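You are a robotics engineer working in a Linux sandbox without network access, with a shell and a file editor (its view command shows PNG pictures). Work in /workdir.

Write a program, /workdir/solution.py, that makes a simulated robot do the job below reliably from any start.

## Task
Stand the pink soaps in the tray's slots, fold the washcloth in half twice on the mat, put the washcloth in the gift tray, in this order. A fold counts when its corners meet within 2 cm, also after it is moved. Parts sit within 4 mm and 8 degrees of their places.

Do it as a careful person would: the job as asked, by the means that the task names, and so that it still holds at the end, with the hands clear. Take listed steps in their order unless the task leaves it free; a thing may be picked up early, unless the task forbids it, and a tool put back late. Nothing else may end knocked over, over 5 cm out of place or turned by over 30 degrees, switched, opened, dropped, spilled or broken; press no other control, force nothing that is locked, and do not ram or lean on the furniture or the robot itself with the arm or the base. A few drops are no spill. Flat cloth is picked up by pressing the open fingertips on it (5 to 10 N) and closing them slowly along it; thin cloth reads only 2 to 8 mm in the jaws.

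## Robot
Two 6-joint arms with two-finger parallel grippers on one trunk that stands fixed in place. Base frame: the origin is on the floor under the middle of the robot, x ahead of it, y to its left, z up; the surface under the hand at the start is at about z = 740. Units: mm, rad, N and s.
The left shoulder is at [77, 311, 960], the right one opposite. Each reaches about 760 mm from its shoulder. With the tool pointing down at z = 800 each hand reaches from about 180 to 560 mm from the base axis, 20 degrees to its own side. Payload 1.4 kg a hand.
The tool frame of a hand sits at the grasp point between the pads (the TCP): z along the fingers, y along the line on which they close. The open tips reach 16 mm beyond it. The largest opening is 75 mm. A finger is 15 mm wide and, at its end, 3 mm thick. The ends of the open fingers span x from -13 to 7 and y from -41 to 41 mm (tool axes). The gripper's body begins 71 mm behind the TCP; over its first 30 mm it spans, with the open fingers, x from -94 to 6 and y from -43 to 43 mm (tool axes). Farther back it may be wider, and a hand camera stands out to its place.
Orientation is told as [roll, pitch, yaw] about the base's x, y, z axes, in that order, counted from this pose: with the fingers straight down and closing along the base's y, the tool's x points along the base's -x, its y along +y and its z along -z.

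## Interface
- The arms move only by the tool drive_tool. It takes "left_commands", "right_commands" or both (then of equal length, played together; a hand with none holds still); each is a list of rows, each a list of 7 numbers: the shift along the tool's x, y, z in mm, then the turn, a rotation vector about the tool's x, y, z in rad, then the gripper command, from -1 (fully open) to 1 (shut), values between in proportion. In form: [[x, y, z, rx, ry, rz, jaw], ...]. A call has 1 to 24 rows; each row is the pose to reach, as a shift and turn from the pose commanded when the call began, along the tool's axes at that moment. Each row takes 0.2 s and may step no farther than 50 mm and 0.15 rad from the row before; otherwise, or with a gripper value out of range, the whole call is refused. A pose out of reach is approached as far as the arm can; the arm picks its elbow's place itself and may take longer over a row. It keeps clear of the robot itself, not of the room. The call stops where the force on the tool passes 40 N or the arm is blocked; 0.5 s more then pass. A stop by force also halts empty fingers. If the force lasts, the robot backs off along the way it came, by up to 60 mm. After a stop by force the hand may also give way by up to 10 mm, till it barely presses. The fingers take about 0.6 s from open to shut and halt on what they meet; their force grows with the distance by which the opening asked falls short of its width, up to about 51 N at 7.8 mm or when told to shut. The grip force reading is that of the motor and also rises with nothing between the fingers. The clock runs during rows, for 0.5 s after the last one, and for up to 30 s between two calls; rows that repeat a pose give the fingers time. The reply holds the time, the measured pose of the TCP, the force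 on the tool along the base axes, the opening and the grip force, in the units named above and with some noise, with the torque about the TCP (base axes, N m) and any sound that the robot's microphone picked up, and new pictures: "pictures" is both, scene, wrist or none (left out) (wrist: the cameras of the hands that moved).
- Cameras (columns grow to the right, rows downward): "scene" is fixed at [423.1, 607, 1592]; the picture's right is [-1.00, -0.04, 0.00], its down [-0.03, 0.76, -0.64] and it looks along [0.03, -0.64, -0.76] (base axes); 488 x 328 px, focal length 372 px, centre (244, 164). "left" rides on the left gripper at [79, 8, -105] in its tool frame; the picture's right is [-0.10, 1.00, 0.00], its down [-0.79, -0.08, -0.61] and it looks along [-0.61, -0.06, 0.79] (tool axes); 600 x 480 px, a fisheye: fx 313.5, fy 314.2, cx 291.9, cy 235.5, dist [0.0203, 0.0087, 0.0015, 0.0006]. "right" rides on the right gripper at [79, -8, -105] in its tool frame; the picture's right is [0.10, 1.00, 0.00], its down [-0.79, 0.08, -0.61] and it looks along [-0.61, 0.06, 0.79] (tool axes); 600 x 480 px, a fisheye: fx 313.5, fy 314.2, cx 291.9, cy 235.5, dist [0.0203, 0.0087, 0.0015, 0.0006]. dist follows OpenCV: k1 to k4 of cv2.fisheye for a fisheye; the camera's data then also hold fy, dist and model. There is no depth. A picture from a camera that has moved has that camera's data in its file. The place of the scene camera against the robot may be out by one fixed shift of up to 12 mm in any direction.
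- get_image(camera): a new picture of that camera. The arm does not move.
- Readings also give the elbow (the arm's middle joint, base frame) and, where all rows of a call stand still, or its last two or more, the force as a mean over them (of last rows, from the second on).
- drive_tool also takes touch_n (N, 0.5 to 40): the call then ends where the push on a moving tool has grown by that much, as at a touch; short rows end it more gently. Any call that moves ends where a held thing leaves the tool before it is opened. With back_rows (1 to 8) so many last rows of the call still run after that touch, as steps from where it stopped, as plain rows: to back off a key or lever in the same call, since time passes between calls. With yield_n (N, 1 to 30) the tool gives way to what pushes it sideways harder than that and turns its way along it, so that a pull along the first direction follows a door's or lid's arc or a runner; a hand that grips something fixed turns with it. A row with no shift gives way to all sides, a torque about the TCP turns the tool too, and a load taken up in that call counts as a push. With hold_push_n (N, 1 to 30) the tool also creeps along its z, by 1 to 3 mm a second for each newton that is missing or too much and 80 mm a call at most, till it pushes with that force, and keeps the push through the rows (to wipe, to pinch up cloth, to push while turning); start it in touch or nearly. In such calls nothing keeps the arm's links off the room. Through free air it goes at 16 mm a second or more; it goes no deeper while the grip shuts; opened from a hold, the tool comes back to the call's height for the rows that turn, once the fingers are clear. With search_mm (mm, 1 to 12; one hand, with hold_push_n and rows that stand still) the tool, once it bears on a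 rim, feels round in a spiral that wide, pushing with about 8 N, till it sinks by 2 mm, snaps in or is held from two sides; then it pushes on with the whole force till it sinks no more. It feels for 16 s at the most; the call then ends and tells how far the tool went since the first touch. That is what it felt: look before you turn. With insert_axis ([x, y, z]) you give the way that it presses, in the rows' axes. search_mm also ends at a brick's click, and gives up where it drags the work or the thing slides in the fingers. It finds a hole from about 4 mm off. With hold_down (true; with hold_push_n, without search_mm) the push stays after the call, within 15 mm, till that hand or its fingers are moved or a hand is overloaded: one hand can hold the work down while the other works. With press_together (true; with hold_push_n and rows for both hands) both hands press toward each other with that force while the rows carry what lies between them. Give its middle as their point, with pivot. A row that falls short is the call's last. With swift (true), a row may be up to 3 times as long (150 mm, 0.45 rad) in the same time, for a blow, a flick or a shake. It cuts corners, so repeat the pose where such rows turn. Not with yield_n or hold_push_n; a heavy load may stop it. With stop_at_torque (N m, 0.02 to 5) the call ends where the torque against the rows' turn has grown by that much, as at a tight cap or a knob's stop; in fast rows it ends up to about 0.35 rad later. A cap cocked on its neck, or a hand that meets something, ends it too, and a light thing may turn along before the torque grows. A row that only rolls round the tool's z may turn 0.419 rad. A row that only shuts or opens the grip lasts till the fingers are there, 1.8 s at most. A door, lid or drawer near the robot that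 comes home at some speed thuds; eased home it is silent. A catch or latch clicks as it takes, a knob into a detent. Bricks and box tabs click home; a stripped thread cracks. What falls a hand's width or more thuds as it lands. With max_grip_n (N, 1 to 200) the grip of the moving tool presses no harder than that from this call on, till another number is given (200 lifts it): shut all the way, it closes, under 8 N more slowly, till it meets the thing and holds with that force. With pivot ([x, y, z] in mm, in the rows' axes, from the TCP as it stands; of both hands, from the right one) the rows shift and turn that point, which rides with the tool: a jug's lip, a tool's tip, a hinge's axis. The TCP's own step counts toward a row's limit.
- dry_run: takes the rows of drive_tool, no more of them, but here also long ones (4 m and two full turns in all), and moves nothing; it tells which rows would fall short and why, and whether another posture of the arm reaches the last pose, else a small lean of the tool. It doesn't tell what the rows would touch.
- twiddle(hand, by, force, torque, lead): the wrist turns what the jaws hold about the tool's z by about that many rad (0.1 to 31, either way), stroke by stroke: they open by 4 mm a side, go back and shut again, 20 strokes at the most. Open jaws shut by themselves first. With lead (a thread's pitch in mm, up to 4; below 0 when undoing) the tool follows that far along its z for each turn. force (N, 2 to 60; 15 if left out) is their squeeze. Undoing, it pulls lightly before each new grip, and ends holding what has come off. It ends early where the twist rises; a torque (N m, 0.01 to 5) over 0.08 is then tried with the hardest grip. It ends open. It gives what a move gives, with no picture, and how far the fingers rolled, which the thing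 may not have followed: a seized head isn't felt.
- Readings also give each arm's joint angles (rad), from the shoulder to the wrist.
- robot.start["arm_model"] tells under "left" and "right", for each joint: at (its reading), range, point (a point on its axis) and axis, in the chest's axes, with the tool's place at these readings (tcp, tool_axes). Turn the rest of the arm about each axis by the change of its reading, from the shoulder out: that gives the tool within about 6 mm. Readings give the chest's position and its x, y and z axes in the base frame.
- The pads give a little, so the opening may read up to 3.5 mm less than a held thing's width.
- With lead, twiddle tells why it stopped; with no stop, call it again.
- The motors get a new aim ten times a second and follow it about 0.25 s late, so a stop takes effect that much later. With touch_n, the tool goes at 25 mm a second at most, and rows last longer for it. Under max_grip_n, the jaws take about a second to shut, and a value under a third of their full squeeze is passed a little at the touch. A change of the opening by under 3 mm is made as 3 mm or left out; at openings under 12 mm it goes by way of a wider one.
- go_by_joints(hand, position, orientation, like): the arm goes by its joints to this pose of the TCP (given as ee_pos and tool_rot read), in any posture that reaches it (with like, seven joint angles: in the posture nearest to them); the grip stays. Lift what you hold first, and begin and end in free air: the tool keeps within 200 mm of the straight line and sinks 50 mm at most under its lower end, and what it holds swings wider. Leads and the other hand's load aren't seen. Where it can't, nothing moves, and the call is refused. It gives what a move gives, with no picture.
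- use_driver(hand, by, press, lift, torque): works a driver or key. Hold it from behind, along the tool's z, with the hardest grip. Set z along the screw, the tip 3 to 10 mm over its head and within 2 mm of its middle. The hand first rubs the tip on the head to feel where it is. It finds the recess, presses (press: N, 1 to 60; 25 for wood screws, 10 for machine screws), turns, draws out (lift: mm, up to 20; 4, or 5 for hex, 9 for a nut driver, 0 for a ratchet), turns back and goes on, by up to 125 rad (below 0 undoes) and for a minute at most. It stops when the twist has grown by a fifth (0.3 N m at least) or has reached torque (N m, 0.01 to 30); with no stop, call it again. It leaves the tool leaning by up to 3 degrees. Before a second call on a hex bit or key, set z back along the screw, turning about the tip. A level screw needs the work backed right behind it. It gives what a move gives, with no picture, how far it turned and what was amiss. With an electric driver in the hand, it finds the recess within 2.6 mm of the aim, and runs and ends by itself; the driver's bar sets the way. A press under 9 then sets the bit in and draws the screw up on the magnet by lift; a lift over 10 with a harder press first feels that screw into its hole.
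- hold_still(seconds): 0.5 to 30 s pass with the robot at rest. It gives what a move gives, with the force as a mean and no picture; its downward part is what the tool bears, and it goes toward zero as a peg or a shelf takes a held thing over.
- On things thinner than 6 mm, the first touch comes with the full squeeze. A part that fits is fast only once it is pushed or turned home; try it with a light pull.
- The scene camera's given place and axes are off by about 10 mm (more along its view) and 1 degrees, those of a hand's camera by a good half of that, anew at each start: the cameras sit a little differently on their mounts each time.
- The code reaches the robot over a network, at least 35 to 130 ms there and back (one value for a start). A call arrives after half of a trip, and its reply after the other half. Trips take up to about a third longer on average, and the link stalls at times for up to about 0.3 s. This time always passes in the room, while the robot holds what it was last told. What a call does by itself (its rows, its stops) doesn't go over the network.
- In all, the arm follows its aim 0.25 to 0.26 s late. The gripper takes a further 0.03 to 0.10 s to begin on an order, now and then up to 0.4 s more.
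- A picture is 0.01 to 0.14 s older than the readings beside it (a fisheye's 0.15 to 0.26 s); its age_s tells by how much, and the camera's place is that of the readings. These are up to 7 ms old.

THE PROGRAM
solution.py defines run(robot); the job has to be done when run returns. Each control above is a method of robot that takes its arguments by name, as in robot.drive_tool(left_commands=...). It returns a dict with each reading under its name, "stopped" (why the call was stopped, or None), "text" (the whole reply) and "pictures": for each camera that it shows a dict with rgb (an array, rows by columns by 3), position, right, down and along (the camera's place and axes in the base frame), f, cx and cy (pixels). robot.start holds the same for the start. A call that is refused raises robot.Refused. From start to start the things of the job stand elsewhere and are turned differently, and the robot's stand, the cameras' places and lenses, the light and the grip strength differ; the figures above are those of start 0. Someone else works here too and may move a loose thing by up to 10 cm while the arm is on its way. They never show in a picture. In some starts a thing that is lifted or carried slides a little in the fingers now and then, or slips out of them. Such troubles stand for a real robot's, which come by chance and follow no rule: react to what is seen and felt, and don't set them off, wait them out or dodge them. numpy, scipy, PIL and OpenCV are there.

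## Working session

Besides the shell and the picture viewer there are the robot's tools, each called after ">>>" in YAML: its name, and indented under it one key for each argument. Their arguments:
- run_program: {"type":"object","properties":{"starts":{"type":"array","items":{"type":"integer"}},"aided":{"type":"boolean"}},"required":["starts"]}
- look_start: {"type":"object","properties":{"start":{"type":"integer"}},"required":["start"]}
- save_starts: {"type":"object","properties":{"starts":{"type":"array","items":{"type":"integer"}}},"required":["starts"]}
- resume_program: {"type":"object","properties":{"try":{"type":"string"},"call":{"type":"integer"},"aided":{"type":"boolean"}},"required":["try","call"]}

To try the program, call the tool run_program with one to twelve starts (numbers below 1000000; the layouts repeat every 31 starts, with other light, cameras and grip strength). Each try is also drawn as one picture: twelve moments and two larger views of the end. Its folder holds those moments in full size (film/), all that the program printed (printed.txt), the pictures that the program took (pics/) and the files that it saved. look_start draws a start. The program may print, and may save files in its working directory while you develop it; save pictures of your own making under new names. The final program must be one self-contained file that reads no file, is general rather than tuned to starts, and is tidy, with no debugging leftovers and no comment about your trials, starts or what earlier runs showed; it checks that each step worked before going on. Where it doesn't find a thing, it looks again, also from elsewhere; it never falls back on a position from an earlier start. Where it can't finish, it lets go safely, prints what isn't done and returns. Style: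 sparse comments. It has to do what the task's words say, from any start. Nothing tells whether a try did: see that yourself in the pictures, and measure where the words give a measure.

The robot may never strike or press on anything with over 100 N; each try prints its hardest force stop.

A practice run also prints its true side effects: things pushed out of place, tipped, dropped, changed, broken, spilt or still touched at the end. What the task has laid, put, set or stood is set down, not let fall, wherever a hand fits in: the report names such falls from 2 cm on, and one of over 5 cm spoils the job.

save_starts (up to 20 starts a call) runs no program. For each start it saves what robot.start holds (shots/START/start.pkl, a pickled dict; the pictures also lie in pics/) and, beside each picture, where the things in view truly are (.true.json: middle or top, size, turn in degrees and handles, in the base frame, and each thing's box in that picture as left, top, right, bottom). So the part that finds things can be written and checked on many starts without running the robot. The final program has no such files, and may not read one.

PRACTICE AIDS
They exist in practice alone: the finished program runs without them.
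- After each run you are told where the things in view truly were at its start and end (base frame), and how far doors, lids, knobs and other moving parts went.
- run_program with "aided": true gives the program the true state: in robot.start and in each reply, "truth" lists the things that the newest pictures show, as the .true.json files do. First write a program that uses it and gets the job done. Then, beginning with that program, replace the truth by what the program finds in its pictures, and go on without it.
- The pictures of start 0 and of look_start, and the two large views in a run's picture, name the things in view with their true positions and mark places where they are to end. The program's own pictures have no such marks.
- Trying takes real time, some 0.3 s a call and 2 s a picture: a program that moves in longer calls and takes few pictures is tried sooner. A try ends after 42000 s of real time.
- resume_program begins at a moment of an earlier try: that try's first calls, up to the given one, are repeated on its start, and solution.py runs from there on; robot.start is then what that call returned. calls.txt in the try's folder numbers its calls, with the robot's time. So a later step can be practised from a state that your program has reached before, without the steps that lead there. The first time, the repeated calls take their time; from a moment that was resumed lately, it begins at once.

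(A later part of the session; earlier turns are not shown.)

```bash
cd /workdir && wc -l src/*.py dev/*.py exp/*.py | tail -80
```

```text
   205 src/a_geometry.py
   457 src/b_vision.py
   482 src/c_robot.py
   303 src/d_soaps.py
   131 src/e_cloth_sight.py
   187 src/f_cloth_plan.py
   258 src/g_cloth.py
    32 dev/base0.py
    10 dev/build.py
    65 dev/fit0.py
   106 dev/hooks.py
    22 dev/kin.py
    34 dev/lay.py
    15 dev/lib.py
    23 dev/mock.py
    10 dev/mont.py
    15 dev/off.py
    30 dev/st.py
    12 dev/t1.py
    24 dev/t10.py
    15 dev/t11.py
    17 dev/t12.py
    14 dev/t13.py
    26 dev/t14.py
    14 dev/t15.py
    11 dev/t16.py
     5 dev/t17.py
    26 dev/t18.py
    28 dev/t2.py
     5 dev/t20.py
     9 dev/t21.py
    14 dev/t22.py
     7 dev/t23.py
     5 dev/t24.py
    10 dev/t25.py
    18 dev/t26.py
    12 dev/t27.py
     4 dev/t28.py
    11 dev/t29.py
    30 dev/t3.py
    15 dev/t30.py
    10 dev/t4.py
    33 dev/t5.py
    19 dev/t6.py
    14 dev/t7.py
     7 dev/t8.py
     7 dev/t9.py
    30 dev/vis0.py
   152 exp/cl.py
    23 exp/e1.py
    33 exp/e10.py
    13 exp/e11.py
    11 exp/e12.py
    18 exp/e13.py
    10 exp/e14.py
    14 exp/e15.py
     7 exp/e16.py
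    24 exp/e17.py
    16 exp/e18.py
     3 exp/e19.py
    19 exp/e2.py
     5 exp/e20.py
    11 exp/e21.py
     6 exp/e22.py
    17 exp/e23.py
    19 exp/e3.py
    13 exp/e4.py
    14 exp/e5.py
    10 exp/e6.py
    18 exp/e7.py
    12 exp/e8.py
    15 exp/e9.py
  3320 total
```

```bash
cd /workdir && cat src/a_geometry.py src/c_robot.py
```

```text
"""Stand the soaps in the tray, spread the washcloth, fold it twice and lay it in the tray.

Lengths are in mm and angles in rad; a pose is a pair (position, rotation matrix) in the base frame.
"""
import copy
import functools
import itertools

import cv2
import numpy as np
from scipy import ndimage

TABLE_Z = 740.0
MAT_Z = 742.0
MAT_HALF = 170.0
# The bench in the mat's frame: its front edge, and the walls behind it and on its right.
BENCH_FRONT, BENCH_BACK, BENCH_RIGHT = -190.0, 510.0, -470.0
TRAY_HALF = np.array([130.0, 104.0])
TRAY_HEIGHT = 30.0
TRAY_FLOOR = 5.0
SLOT_X = 94.0
SLOT_YS = (-75.0, -25.0, 25.0, 75.0)
SLOT_HALF = np.array([28.0, 13.0])
BED_X = -34.0
BED_HALF = np.array([90.0, 98.0])
SOAP_HALF = np.array([27.0, 12.0, 27.0])
SOAP_ROUNDING = 2.0
FINGER_REACH = 16.0
FULL_OPENING = 75.0

UP = np.array([0.0, 0.0, 1.0])
TOOL_DOWN = np.diag([-1.0, 1.0, -1.0])


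class Trouble(Exception):
    """A step could not be done."""


class Surprise(Trouble):
    """Things are not as they were thought to be."""


# ---------------------------------------------------------------- geometry

def rot(vector):
    return cv2.Rodrigues(np.asarray(vector, float))[0]


def rotvec(R):
    return cv2.Rodrigues(np.ascontiguousarray(R, float))[0].ravel()


def rot_about(axis, angle):
    R = np.zeros(np.shape(angle) + (3, 3))
    i, j = (axis + 1) % 3, (axis + 2) % 3
    R[..., axis, axis] = 1
    R[..., i, i] = R[..., j, j] = np.cos(angle)
    R[..., i, j], R[..., j, i] = -np.sin(angle), np.sin(angle)
    return R


def rot_x(angle):
    return rot_about(0, angle)


def rot_y(angle):
    return rot_about(1, angle)


def rot_z(angle):
    return rot_about(2, angle)


def turned(R, v):
    return (R @ np.asarray(v, float)[..., None])[..., 0]


def norm(v):
    return np.linalg.norm(v, axis=-1)


def unit(v):
    v = np.asarray(v, float)
    return v / np.maximum(norm(v), 1e-9)[..., None]


def wrap(a, period=2 * np.pi):
    return (a + period / 2) % period - period / 2


def heading(v):
    return np.arctan2(v[..., 1], v[..., 0])


def at_height(p, z):
    return np.array([p[0], p[1], z], float)


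def hand_turn(yaw, lean=0.0):
    """Fingers down, turned by yaw, their tips swung by lean away from the camera's side."""
    return rot_z(yaw) @ rot_y(-lean) @ TOOL_DOWN


def compose(a, b):
    return a[0] + turned(a[1], b[0]), a[1] @ b[1]


def inverse(a):
    back = np.swapaxes(a[1], -1, -2)
    return -turned(back, a[0]), back


def shifted(pose, by):
    return pose[0] + by, pose[1]


def blend(a, b, t):
    return a[0] + t * (b[0] - a[0]), rot(t * rotvec(b[1] @ a[1].T)) @ a[1]


def to_world(pose, points):
    return np.asarray(points, float) @ pose[1].T + pose[0]


def to_local(pose, points):
    return (np.asarray(points, float) - pose[0]) @ pose[1]


def carried(poses, points):
    """The points at each of many poses."""
    return points @ np.swapaxes(poses[1], -1, -2) + poses[0][..., None, :]


class Box:
    def __init__(self, pose, half):
        self.pose, self.half = pose, np.asarray(half, float)

    def gap(self, points):
        beyond = np.abs(to_local(self.pose, points)) - self.half
        return norm(np.maximum(beyond, 0)) + np.minimum(beyond.max(-1), 0)

    def corners(self):
        return to_world(self.pose, np.array(list(itertools.product((-1, 1), repeat=3))) * self.half)


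def twist(axis, through, about):
    return np.r_[np.cross(axis, about - through), axis]


def frame_twists(pose, about):
    """How a point and its axes move with shifts and turns along the axes of pose."""
    return [np.r_[a, 0, 0, 0] for a in pose[1].T] + [twist(a, pose[0], about) for a in pose[1].T]


# ---------------------------------------------------------------- arm kinematics

SIDE = {"left": 1, "right": -1}
JOINT_LOW = np.array([-2.583, -1.535, 0.40, -1.535, 0.035, -2.059])
JOINT_HIGH = np.array([3.019, 2.059, 3.054, 1.535, 3.106, 2.059])
UPPER_ARM, FOREARM, WRIST_LINK = 264.0, np.array([245.0, 0.0, 60.0]), 74.0
WRIST_TO_TCP = np.array([44.0, 0.0, 166.3])
FLANGE = np.array([[0.0, 0.0, 1.0], [0.0, 1.0, 0.0], [-1.0, 0.0, 0.0]])


def arm_base(side):
    return np.array([60.0, 300.0 * side, 960.0])


def chain(side, q):
    """The tool's pose, a point on each joint's axis, and the axes; for one set of joint angles or many."""
    q = np.moveaxis(q, -1, 0)
    R = rot_z(-side * q[0])
    axes = [-side * R[..., 2]] + [R[..., 1]] * 3
    points = [arm_base(side) + reach * R[..., 0] for reach in (0, 20)]
    for angle, link in zip((q[1], q[2] - np.pi / 2, q[3]), (UPPER_ARM * UP, FOREARM, [WRIST_LINK, 0, 0])):
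        R = R @ rot_y(angle)
        points.append(points[-1] + R @ link)
    axes.append(side * R[..., 2])
    R = R @ rot_z(side * (q[4] - np.pi / 2))
    axes.append(-side * R[..., 0])
    R = R @ rot_x(-side * q[5]) @ FLANGE
    return (points[-1] + R @ WRIST_TO_TCP, R), np.stack(points + points[-1:], -2), np.stack(axes, -2)


def solve_joints(side, pose):
    """Elbow-up joint angles for one pose or many, regardless of their limits; NaN beyond the arm's length."""
    wrist = pose[0] - pose[1] @ WRIST_TO_TCP - arm_base(side)
    azimuth = heading(wrist)
    M = rot_z(-azimuth) @ pose[1] @ FLANGE.T
    pitch = np.arctan2(-M[..., 2, 0], M[..., 0, 0])
    r = norm(wrist[..., :2]) - 20 - WRIST_LINK * np.cos(pitch)
    z = wrist[..., 2] + WRIST_LINK * np.sin(pitch)
    fore = norm(FOREARM)
    cosine = (r * r + z * z - UPPER_ARM ** 2 - fore ** 2) / (2 * UPPER_ARM * fore)
    bend = np.arccos(np.where(np.abs(cosine) <= 1, cosine, np.nan))
    q2 = np.arctan2(r, z) - np.arctan2(fore * np.sin(bend), UPPER_ARM + fore * np.cos(bend))
    q3 = bend + np.arctan2(FOREARM[2], FOREARM[0])
    return np.stack([-side * azimuth, q2, q3, pitch - q2 - q3 + np.pi / 2,
                     np.pi / 2 + side * np.arcsin(np.clip(M[..., 1, 0], -1, 1)),
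                     -side * np.arctan2(-M[..., 1, 2], M[..., 1, 1])], -1)


def joint_margin(q):
    return np.nan_to_num(np.minimum(q - JOINT_LOW, JOINT_HIGH - q).min(-1), nan=-1.0)

# ---------------------------------------------------------------- the arms

JOINT_LAG = np.array([3.7, 12.0, 5.5, 4.0, 4.5, 5.5]) * 1e-3
JOINT_STIFFNESS = np.array([80, 80, 80, 15, 10, 10]) * 1e3
OPEN_TIPS = np.array([[5.7, -39.0, 13.5], [5.7, 39.0, 13.5]])
FINGERTIP = np.array([0.0, 0.0, FINGER_REACH])
# An arm's errors: shift and turn of its base, joint offsets, shift and turn of its camera, play of its first joint.
ERROR_SIGMAS = np.r_[12, 6, 4, [0.012] * 3, 0.01, 0.02, 0.02, 0.05, 0.015, 0.04, [6] * 3, [0.009] * 3, 0.003]
# A finger's section at its tip and at its root: z, its ends in x, its thickness.
FINGER_SECTIONS = np.array([[FINGER_REACH, -8, 7, 3], [-68, -70, 7, 16]])
HAND_BALLS = np.array([[x, y, -82, 16] for x in (-82, -44, -6) for y in (-38, 0, 38)]
                      + [[-44, 0, -118, 36], [-44, 0, -160, 36]]
                      + [[x, 0, -122, 10] for x in (15, 35, 55)] + [[88, 0, -118, 22]], float)
MOUNTING_PLATE = Box((np.array([45.0, 0.0, 863.0]), np.eye(3)), [115, 385, 32])
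LINE_OF_SIGHT = unit([-0.33, 0.0, 0.94])


def pose_of(vector):
    return vector[:3], rot(vector[3:6])


def finger_points(opening, count=8):
    """Points along the edges of the two fingers."""
    z, back, front, thick = np.linspace(*FINGER_SECTIONS, count).T
    return np.array([np.c_[np.concatenate([back, front] * 2), sign * (opening / 2 + np.r_[0 * z, 0 * z, thick, thick]), np.tile(z, 4)]
                     for sign in (-1, 1)])


def jaw_command(width):
    return float(np.clip(1 - 2 * width / FULL_OPENING, -1, 1))


class Arm:
    """One arm. Joint angles are as the motors read them, poses are where the hand truly is.

    The joints are soft, so the command (aim) leads the wanted angles (goal) by what friction holds
    back (way), by a learnt correction (trim) and by what it takes to press on something (push).
    """

    def __init__(self, name, start):
        self.name, self.side = name, SIDE[name]
        self.errors = np.zeros(len(ERROR_SIGMAS))
        self.way = np.zeros(6)
        self.white = self.hidden = self.tips = None
        self.load = np.zeros((0, 3))
        self.mounts = []
        self.read(start)
        self.restart()
        self.jaw = self.width

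    def read(self, reply):
        q = np.delete(reply[self.name + "_joint angles"], 2)
        roll, pitch, yaw = reply[self.name + "_tool_rot"]
        (p, R), points, axes = chain(self.side, q)
        miss = np.r_[reply[self.name + "_ee_pos"] - p, rotvec(rot_z(yaw) @ rot_y(pitch) @ rot_x(roll) @ TOOL_DOWN @ R.T)]
        weight = np.repeat([1 / 0.1, 1 / 0.0015], 3)
        J = np.vstack([np.cross(axes, p - points).T, axes.T]) * weight[:, None]
        self.q = q + np.linalg.solve(J.T @ J + np.eye(6) / 0.0008 ** 2, J.T @ (miss * weight))
        self.width = reply[self.name + "_width"]
        self.force = np.array(reply.get(self.name + "_mean force", reply[self.name + "_force"]), float)

    def restart(self):
        """After a stop the robot's command is where the hand has got to."""
        self.goal, self.aim = self.q, chain(self.side, self.q)[0]
        self.trim, self.push, self.checks = np.zeros(6), np.zeros(3), 0

    def check_aim(self):
        """In free air the readings tell where the command must be."""
        told = chain(self.side, self.q + JOINT_LAG * self.way)[0]
        self.checks = self.checks + 1 if norm(told[0] - self.aim[0]) < 20 else 0
        self.aim = blend(self.aim, told, max(1 / (self.checks + 1), 0.15))

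    def base_error(self):
        shift, turn = pose_of(self.errors)
        return arm_base(self.side) + shift - turn @ arm_base(self.side), turn

    def offsets(self, way):
        return self.errors[6:12] + np.r_[self.errors[18] * way, np.zeros(5)]

    def pose_at(self, q, way=0.0):
        return compose(self.base_error(), chain(self.side, q + self.offsets(way))[0])

    @property
    def pose(self):
        return self.pose_at(self.q, self.way[0])

    @property
    def target(self):
        return self.pose_at(self.goal, self.way[0])

    @property
    def tip(self):
        return to_world(self.pose, FINGERTIP)

    def joints(self, pose, way=0.0):
        return solve_joints(self.side, compose(inverse(self.base_error()), pose)) - self.offsets(way)

    def margin(self, pose):
        return joint_margin(self.joints(pose))

    def body(self, q, opening=None, load=None):
        """Balls that cover the arm, the hand, its camera and its load: centres and radii."""
        tool, joints, axes = chain(self.side, q + self.offsets(0))
        ends = np.moveaxis(joints, -2, 0)
        links = [a + t * (b - a) for a, b, n in zip(ends[1:], ends[2:], (3, 6, 2)) for t in np.linspace(0, 1, n + 1)[1:]]
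        links.append(ends[4] + 52 * self.side * axes[..., 4, :])
        fingers = finger_points(self.width if opening is None else opening).reshape(-1, 3)
        hand = np.vstack([HAND_BALLS[:, :3], fingers, self.load if load is None else load])
        centres = np.concatenate([np.stack(links, -2), carried(tool, hand)], -2)
        radii = np.r_[[45] * 3, [38] * 9, HAND_BALLS[:, 3], np.zeros(len(hand) - len(HAND_BALLS))]
        return to_world(self.base_error(), centres), radii

    def mount(self):
        shifts, turns = zip(*self.mounts)
        return np.mean(shifts, axis=0), rot(np.mean([rotvec(R @ turns[0].T) for R in turns], axis=0)) @ turns[0]

    def eye(self):
        """The camera's pose in the tool's frame."""
        return compose(self.mount(), pose_of(self.errors[12:18]))

    def camera_pose(self, given, q, way):
        on_tool = compose(inverse(chain(self.side, q)[0]), given)
        return compose(self.pose_at(q, way), compose(on_tool, pose_of(self.errors[12:18])))

    def error_twists(self, camera, q, way, about):
        """How a point that rides with the camera moves with each of the arm's errors."""
        _, points, axes = chain(self.side, q + self.offsets(way))
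        joints = [twist(a, p, about) for a, p in zip(axes, points)]
        base = frame_twists((arm_base(self.side), np.eye(3)), about)
        return np.array(base + joints + frame_twists(camera, about) + [way * joints[0]]).T

    def row(self, origin, q, jaw, push):
        """The drive_tool row that leads from origin to these joint angles."""
        self.way = np.clip(self.way + (q - self.goal) / 0.0015, -1, 1)
        self.goal, self.jaw, self.push = q, jaw, push
        tool, points, axes = chain(self.side, q)
        torque = np.cross(axes, to_world(tool, FINGERTIP) - points) @ push
        self.aim = chain(self.side, q + JOINT_LAG * self.way + self.trim + torque / JOINT_STIFFNESS)[0]
        p, R = compose(inverse(origin), self.aim)
        return [*p, *rotvec(R), jaw_command(jaw)]


def pace(paths, step):
    """Resample joint paths of equal length into rows of at most step mm that ease in and out."""
    effort = 1e-6
    for arm, path in paths.items():
        p, R = chain(arm.side, path)[0]
        turn = np.maximum(np.linalg.norm(np.diff(R, axis=0), axis=(1, 2)) / np.sqrt(2), np.abs(np.diff(path, axis=0)).max(1))
        effort = np.maximum(effort, np.maximum(norm(np.diff(p, axis=0)) / step, turn / min(0.11, 0.006 * step)))
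    done = np.r_[0, np.cumsum(effort)]
    speeds = np.ones(int(np.ceil(done[-1] + (1.0 if done[-1] > 0.5 else 0))))
    speeds[[0, -1]] = 0.5
    marks = np.cumsum(speeds) / speeds.sum() * done[-1]
    return {arm: np.array([np.interp(marks, done, joint) for joint in path.T]).T for arm, path in paths.items()}


class Rig:
    """The robot's two arms and three cameras, and what they have to keep clear of."""

    def __init__(self, robot):
        self.robot = robot
        self.left, self.right = self.arms = [Arm(name, robot.start) for name in SIDE]
        self.mat, self.looks = None, 0
        self.scene_pose = given_pose(self.picture("scene"))
        self.scene_white = None
        for arm in self.arms:
            arm.mounts.append(compose(inverse(chain(arm.side, arm.q)[0]), given_pose(self.picture(arm.name))))

    def other(self, arm):
        return self.left if arm is self.right else self.right

    def room(self, body, things=(), floor=MAT_Z):
        """How far a body keeps from the walls, the robot's plate, a level floor and some things."""
        centres, radii = body
        gaps = [centres[..., 2] - floor] + [thing.gap(centres) for thing in (MOUNTING_PLATE, *things)]
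        if self.mat is not None:
            local = to_local(self.mat, centres)
            gaps += [local[..., 1] - BENCH_RIGHT, BENCH_BACK - local[..., 0]]
        return (np.min(gaps, axis=0) - radii).min(-1)

    def gap(self, joints):
        """The room between the two arms at these joint angles; an arm that isn't named stays where it is."""
        (a, first), (b, second) = (arm.body(joints.get(arm, arm.q)) for arm in self.arms)
        some = (first > 0) | (np.arange(len(first)) % 8 == 3), (second > 0) | (np.arange(len(second)) % 8 == 3)
        apart = norm(a[..., some[0], None, :] - b[..., None, some[1], :])
< truncated lines 391-419 >
...ushes=None, **options):
        return self.play({arm: [arm.goal] * rows for arm in arms}, jaws, pushes, **options)

    def path_through(self, arm, poses):
        """Joint angles along straight lines from the hand's target through some poses."""
        stops = [arm.target] + list(poses)
        dense = [blend(a, b, t) for a, b in zip(stops, stops[1:]) for t in np.linspace(0, 1, 9)[1:]]
        path, way = [arm.goal], arm.way[0]
        for pose in dense:
            way = np.clip(way + (arm.joints(pose, way)[0] - path[-1][0]) / 0.006, -1, 1)
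            path.append(arm.joints(pose, way))
        if not joint_margin(np.array(path)).min() > -0.08:
            raise Trouble("a place is out of the %s arm's reach" % arm.name)

    def follow(self, routes, step=25.0, jaws=None, pushes=None, **options):
        """Move the hands in straight lines through lists of poses of equal length."""
        return self.play(pace({arm: self.path_through(arm, poses) for arm, poses in routes.items()}, step), jaws, pushes, **options)

    def settle(self, goals, tolerance=1.5, tries=3):
        """Come down onto poses, again and again from the same side, till the readings agree with them sideways."""
        for attempt in range(tries):
            paths = {}
            for arm, pose in goals.items():
                if attempt == 0 or self.miss(arm, pose) > tolerance:
                    q = arm.joints(pose, 1.0)
                    lift = arm.joints(shifted(pose, 14 * UP), 1.0) - q
                    back = np.where(np.nan_to_num(lift) > 0, 1, -1) * np.maximum(np.abs(np.nan_to_num(lift)), 0.014) * [0, 1, 1, 1, 1, 1] - [0.008, 0, 0, 0, 0, 0]
                    if attempt:
                        arm.trim = np.clip(arm.trim + (q - arm.q) * (1.0 if attempt == 1 else 0.6), -0.04, 0.04)
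                    start = pace({arm: np.array([arm.goal, q + back])}, 25.0)[arm]
                    paths[arm] = list(start) + [q + back * t for t in (1.0, 0.6, 0.25, 0.0)]
            if not paths:
                break
            count = max(map(len, paths.values()))
            self.play({arm: path[:1] * (count - len(path)) + path for arm, path in paths.items()})
            note('   settle', *[(np.r_[arm.pose[0] - pose[0], np.degrees(rotvec(arm.pose[1] @ pose[1].T))]) for arm, pose in goals.items()])  #dev

    def miss(self, arm, pose):
        return max(norm((arm.pose[0] - pose[0])[:2]), 60 * norm(rotvec(arm.pose[1] @ pose[1].T)))

    def swing(self, goals, jaws=None, floor=800.0):
        """Travel by the joints, bending the way till it clears the walls, the other arm and all that is lower than floor."""
        t = np.linspace(0, 1, 25)[:, None]
        paths = {arm: arm.goal + t * (q - arm.goal) for arm, q in goals.items()}
        bends = np.random.default_rng(0).normal(size=(400, 6)) * np.linspace(0, 0.55, 400)[:, None]
        for arm, straight in paths.items():
            best = -np.inf
            for bend in bends:
                path = straight + np.sin(np.pi * t) * bend
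                if joint_margin(path).min() >= min(0.0, joint_margin(straight).min()):
                    rooms = np.array([self.room(arm.body(path), floor=floor), self.gap({**paths, arm: path})])
                    wanted = np.minimum(np.minimum(rooms[:, :1] + 120 * t.T, rooms[:, -1:] + 120 * (1 - t.T)), 35)
                    if (rooms - wanted).min() > best:
                        best, chosen = (rooms - wanted).min(), path
                    if best > -3:
                        break
            if best < -3: note('  swing shortfall', arm.name, best)  #dev
            if best < -25:
                raise Trouble("the %s arm has no free way" % arm.name)
            paths[arm] = chosen
            arm.trim = np.zeros(6)
        if not self.play(pace(paths, 36.0), jaws, {arm: np.zeros(3) for arm in goals}):
            return False
        for arm in goals:
            arm.check_aim()
        return True

    def rest_joints(self, arm):
        yaw = 0.45 if arm is self.left else -0.1
        return solve_joints(arm.side, (arm_base(arm.side) + rot_z(yaw) @ [215, 0, 50], hand_turn(yaw, 0.15)))

    def park(self, *arms):
        goals = {arm: self.rest_joints(arm) for arm in arms if np.abs(arm.q - self.rest_joints(arm)).max() > 0.1}
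        if goals:
            self.swing(goals)

    def picture(self, camera):
        return self.call("get_image", camera=camera)["pictures"][camera]

    def view(self, arm):
        picture = self.picture(arm.name)
        pose = arm.camera_pose(given_pose(picture), arm.q, arm.way[0])
        view = View(picture, pose, arm.white, self.hidden_by_fingers(arm, picture))
        view.source = (picture, pose, arm.white, self.hidden_by_fingers(arm, picture))  #dev
        return view

    def look(self, arm, target, distance, count, radius=0.0):
        """Views from above of all within a radius of a point, at about that distance and from places well apart."""
        random = np.random.default_rng(self.looks)
        self.looks += 1
        yaw, lean, roll, reach, x, y = random.uniform([-np.pi, -0.4, -0.4, 0.8, -0.6, -0.6], [np.pi, 1.2, 0.4, 1.25, 0.6, 0.6], (6000, 6)).T
        R = hand_turn(yaw, lean) @ rot_x(roll)
        eye = target + radius * np.c_[x, y, 0 * x] - R @ LINE_OF_SIGHT * distance * reach[:, None]
        q = arm.joints((eye - R @ arm.eye()[0], R))
        fine = joint_margin(q) > 0.1
        fine[fine] = (self.room(arm.body(q[fine], FULL_OPENING), floor=800) > 30) & (self.gap({arm: q[fine]}) > 40)
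        ring = np.arange(12) * np.pi / 6
        rays = target + radius * np.c_[np.cos(ring), np.sin(ring), 0 * ring] - eye[fine, None]
        across, aside, ahead = np.moveaxis(unit(rays) @ R[fine], -1, 0)
        in_sight = (across < 0.03) & (np.abs(aside) < 0.62) & ((across > -0.5) | ((np.abs(aside) > 0.3) & (across > -0.62)))
        worth = in_sight * -unit(rays)[..., 2] * np.minimum(distance / norm(rays), 1) ** 0.5
        q, eye, seen, views = q[fine], eye[fine], np.zeros(len(ring)), []
        for _ in range(count if fine.any() else 0):
            apart = np.min([norm(eye - view.pose[0]) / distance for view in views] + [np.full(len(q), 0.6)], axis=0)
            need = 0.35 ** seen
            best = np.argmax(3 * worth @ need / need.sum() + (1 if radius else 2) * apart - 0.12 * norm(q - arm.q))
            self.swing({arm: q[best]}, {} if len(arm.load) else {arm: FULL_OPENING})
            seen += in_sight[best]
            views.append(self.view(arm))
        return views

    def hidden_by_fingers(self, arm, picture):
        if arm.hidden is None:
            return None
        hidden = arm.hidden.astype(np.uint8)
        lens = View(picture, arm.eye(), arm.white)
        hidden[:int(lens.project([0, 0, -68])[1]) - 25] = 0
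        for points in filter(len, [*finger_points(max(arm.width, 0)), arm.load]):
            cv2.fillConvexPoly(hidden, cv2.convexHull(np.int32(lens.project(points))), 1)
        return cv2.dilate(hidden, disc(3)) > 0

    def scene_view(self):
        picture = self.picture("scene")
        view = View(picture, self.scene_pose, self.scene_white, self.hidden_by_arms(View(picture, self.scene_pose, 0)))
        view.source = (picture, self.scene_pose, self.scene_white, view.open < 0.5)  #dev
        return view

    def hidden_by_arms(self, view):
        hidden = np.zeros(view.grey.shape, np.uint8)
        for arm in self.arms:
            for centre, radius in zip(*arm.body(arm.q)):
                depth = to_local(view.pose, centre)[2]
                if depth > 100:
                    cv2.circle(hidden, tuple(map(int, view.project(centre))), int((radius + 14) * view.focal[0] / depth), 1, -1)
        return hidden > 0


# ---------------------------------------------------------------- calibration

class Survey:
    """Finds the arms' and cameras' errors, and the mat, from how the mat looks at various poses of the hands."""

    def __init__(self, rig):
        self.rig = rig
        self.sights = []
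        self.mat = self.first_mat = None

    def run(self):
        rig = self.rig
        rig.stay(rig.arms, 2, {arm: FULL_OPENING for arm in rig.arms})
        rig.park(*rig.arms)
        rig.mat = self.mat = self.first_mat = self.locate_mat()
        for arm in rig.arms:
            self.tour(arm)
            rig.park(arm)
        self.align_scene()
        rig.mat = self.mat

    def locate_mat(self):
        rig = self.rig
        fit = find_mat(rig.scene_view())
        for arm, yaw in itertools.product(rig.arms, (0.6, 0.0)):
            if fit is None:
                turn = -arm.side * yaw
                rig.swing({arm: solve_joints(arm.side, (arm_base(arm.side) + rot_z(turn) @ [300, 0, 70], hand_turn(turn, 0.15)))})
                fit = find_mat(rig.view(arm))
                rig.park(arm)
        if fit is None:
            raise Trouble("the mat was not found")
        return at_height(fit.pose[0], MAT_Z), rot_z(heading(fit.pose[1][:, 0]))

    def outlooks(self, arm, count):
        """Joint angles, as unlike as possible, at which the camera has the mat in sight; in the order of a short tour."""
        random = np.random.default_rng(0)
        options = []
        for _ in range(2500):
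            yaw, lean, roll, height = random.uniform([-2, -0.35, -0.45, 885], [2, 0.75, 0.45, 1010])
            R = hand_turn(yaw - 0.6 * arm.side, lean) @ rot_x(roll)
            aim = R @ LINE_OF_SIGHT
            eye = self.mat[0] + [*random.uniform(-50, 50, 2), 0] - aim * (height + (R @ arm.eye()[0])[2] - MAT_Z) / -aim[2]
            pose = eye - R @ arm.eye()[0], R
            q = arm.joints(pose)
            if joint_margin(q) > 0.12 and aim[2] < -0.6 and eye[2] > 900 and pose[0][0] > 240 and abs(q[5]) < 1.5 and q[0] > -0.3:
                if self.rig.room(arm.body(q), floor=800) > 45 and self.rig.gap({arm: q}) > 50:
                    options.append(q)
        if len(options) < count:
            raise Trouble("the %s hand can't get a view of the mat" % arm.name)
        options = np.array(options)
        chosen = [options[norm(options - np.median(options, axis=0)).argmin()]]
        while len(chosen) < count:
            chosen.append(options[norm((options[:, None] - chosen) * [1.5, 1, 1, 1, 1.5, 0.6]).min(1).argmax()])
        order, left = [chosen[0]], chosen[1:]
        while left:
            order.append(left.pop(int(np.argmin([np.abs(q - order[-1]).max() for q in left]))))
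        return order

    def tour(self, arm):
        rig, shots = self.rig, []
        for q in self.outlooks(arm, 9):
            rig.swing({arm: q}, floor=830)
            picture = rig.picture(arm.name)
            shots.append((picture, arm.q, arm.way[0]))
            arm.mounts.append(compose(inverse(chain(arm.side, arm.q)[0]), given_pose(picture)))
        keep('tour_' + arm.name, shots)  #dev
        self.digest(arm, shots)

    def digest(self, arm, shots):
        views = [View(picture, given_pose(picture)) for picture, _, _ in shots]
        arm.white = np.median([view.white for view in views], axis=0)
        arm.tips, gripper = fingertips([view.grey / view.level for view in views])
        arm.hidden = cv2.dilate(gripper.astype(np.uint8), disc(2)) > 0
        arm.lens = views[0]
        for reaches in (None, (12, 8, 5, 3, 3)):
            self.sights = [sight for sight in self.sights if sight[0] is not arm]
            for picture, q, way in shots:
                view = View(picture, arm.camera_pose(given_pose(picture), q, way), arm.white, arm.hidden)
                fit = find_mat(view) if reaches is None else Fit([view], mat_model, self.mat, [8, 8, 8, 0.03, 0.03, 0.03], reaches)
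                if fit is not None and fit.support >= 70 and norm(fit.pose[0] - self.mat[0]) < 90:
                    self.sights.append((arm, given_pose(picture), q, way, compose(inverse(view.pose), fit.pose), fit.information))
                if reaches is None and sum(sight[0] is arm for sight in self.sights) >= 4:
                    break
            if sum(sight[0] is arm for sight in self.sights) < 4:
                raise Trouble("the %s hand's camera doesn't show the mat" % arm.name)
            self.solve()
        note(arm.name, 'errors', arm.errors[:3], np.degrees(arm.errors[3:12]), arm.errors[12:15], np.degrees(arm.errors[15:]), 'misfits', np.array(self.misfits), 'mat', self.mat[0], np.degrees(heading(self.mat[1][:, 0])))  #dev

    def solve(self):
        arms, size = self.rig.arms, len(ERROR_SIGMAS)
        prior = np.r_[ERROR_SIGMAS, ERROR_SIGMAS, 30, 30, 0.05] ** -2
        for iteration in range(10):
            drift = np.r_[arms[0].errors, arms[1].errors, (self.mat[0] - self.first_mat[0])[:2], rotvec(self.mat[1] @ self.first_mat[1].T)[2]]
            H, b = np.diag(prior), prior * drift
            self.misfits = []  #dev
            for arm, given, q, way, relative, information in self.sights:
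                camera = arm.camera_pose(given, q, way)
                centre, R = compose(camera, relative)
                miss = np.r_[centre - self.mat[0], rotvec(R @ self.mat[1].T)]
                miss[5] = wrap(miss[5], np.pi / 2)
                shake = np.array(frame_twists(camera, centre)).T * np.repeat([0.35, 0.0008], 3)
                W = np.linalg.inv(shake @ shake.T + 0.4 ** 2 * np.linalg.inv(information + np.diag(np.repeat([1e-4, 1.0], 3))))
                self.misfits.append(np.sqrt(miss @ W @ miss))  #dev
                W = W / (1 + miss @ W @ miss / (16 + 1e4 * 0.2 ** iteration))
                J = np.zeros((6, len(prior)))
                J[:, arms.index(arm) * size + np.arange(size)] = arm.error_twists(camera, q, way, centre)
                J[[0, 1, 5], [-3, -2, -1]] = -1
                H, b = H + J.T @ W @ J, b + J.T @ W @ miss
            for index, arm in enumerate(arms):
                if arm.tips is not None:
                    miss = self.tip_miss(arm, np.zeros(6))
                    J = np.zeros((4, len(prior)))
                    J[:, index * size + np.arange(12, 18)] = np.array([self.tip_miss(arm, 1e-4 * e) - miss for e in np.eye(6)]).T / 1e-4
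                    weight = 0.3 / (1 + miss @ miss / (25 + 1e4 * 0.2 ** iteration))
                    H, b = H + weight * J.T @ J, b + weight * J.T @ miss
            step = -np.linalg.solve(H, b)
            for index, arm in enumerate(arms):
                arm.errors = arm.errors + step[index * size:(index + 1) * size]
            self.mat = self.mat[0] + [*step[-3:-1], 0], rot_z(step[-1]) @ self.mat[1]

    def tip_miss(self, arm, change):
        arm.lens.pose = compose(arm.mount(), pose_of(arm.errors[12:18] + change))
        return (arm.lens.project(OPEN_TIPS) - arm.tips).ravel()

    def align_scene(self):
        view = self.rig.scene_view()
        fit = find_mat(view)
        self.rig.scene_white = view.white
        if fit is not None and norm(fit.pose[0] - self.mat[0]) < 90:
            self.rig.scene_pose = compose(self.mat, compose(inverse(fit.pose), view.pose))
```

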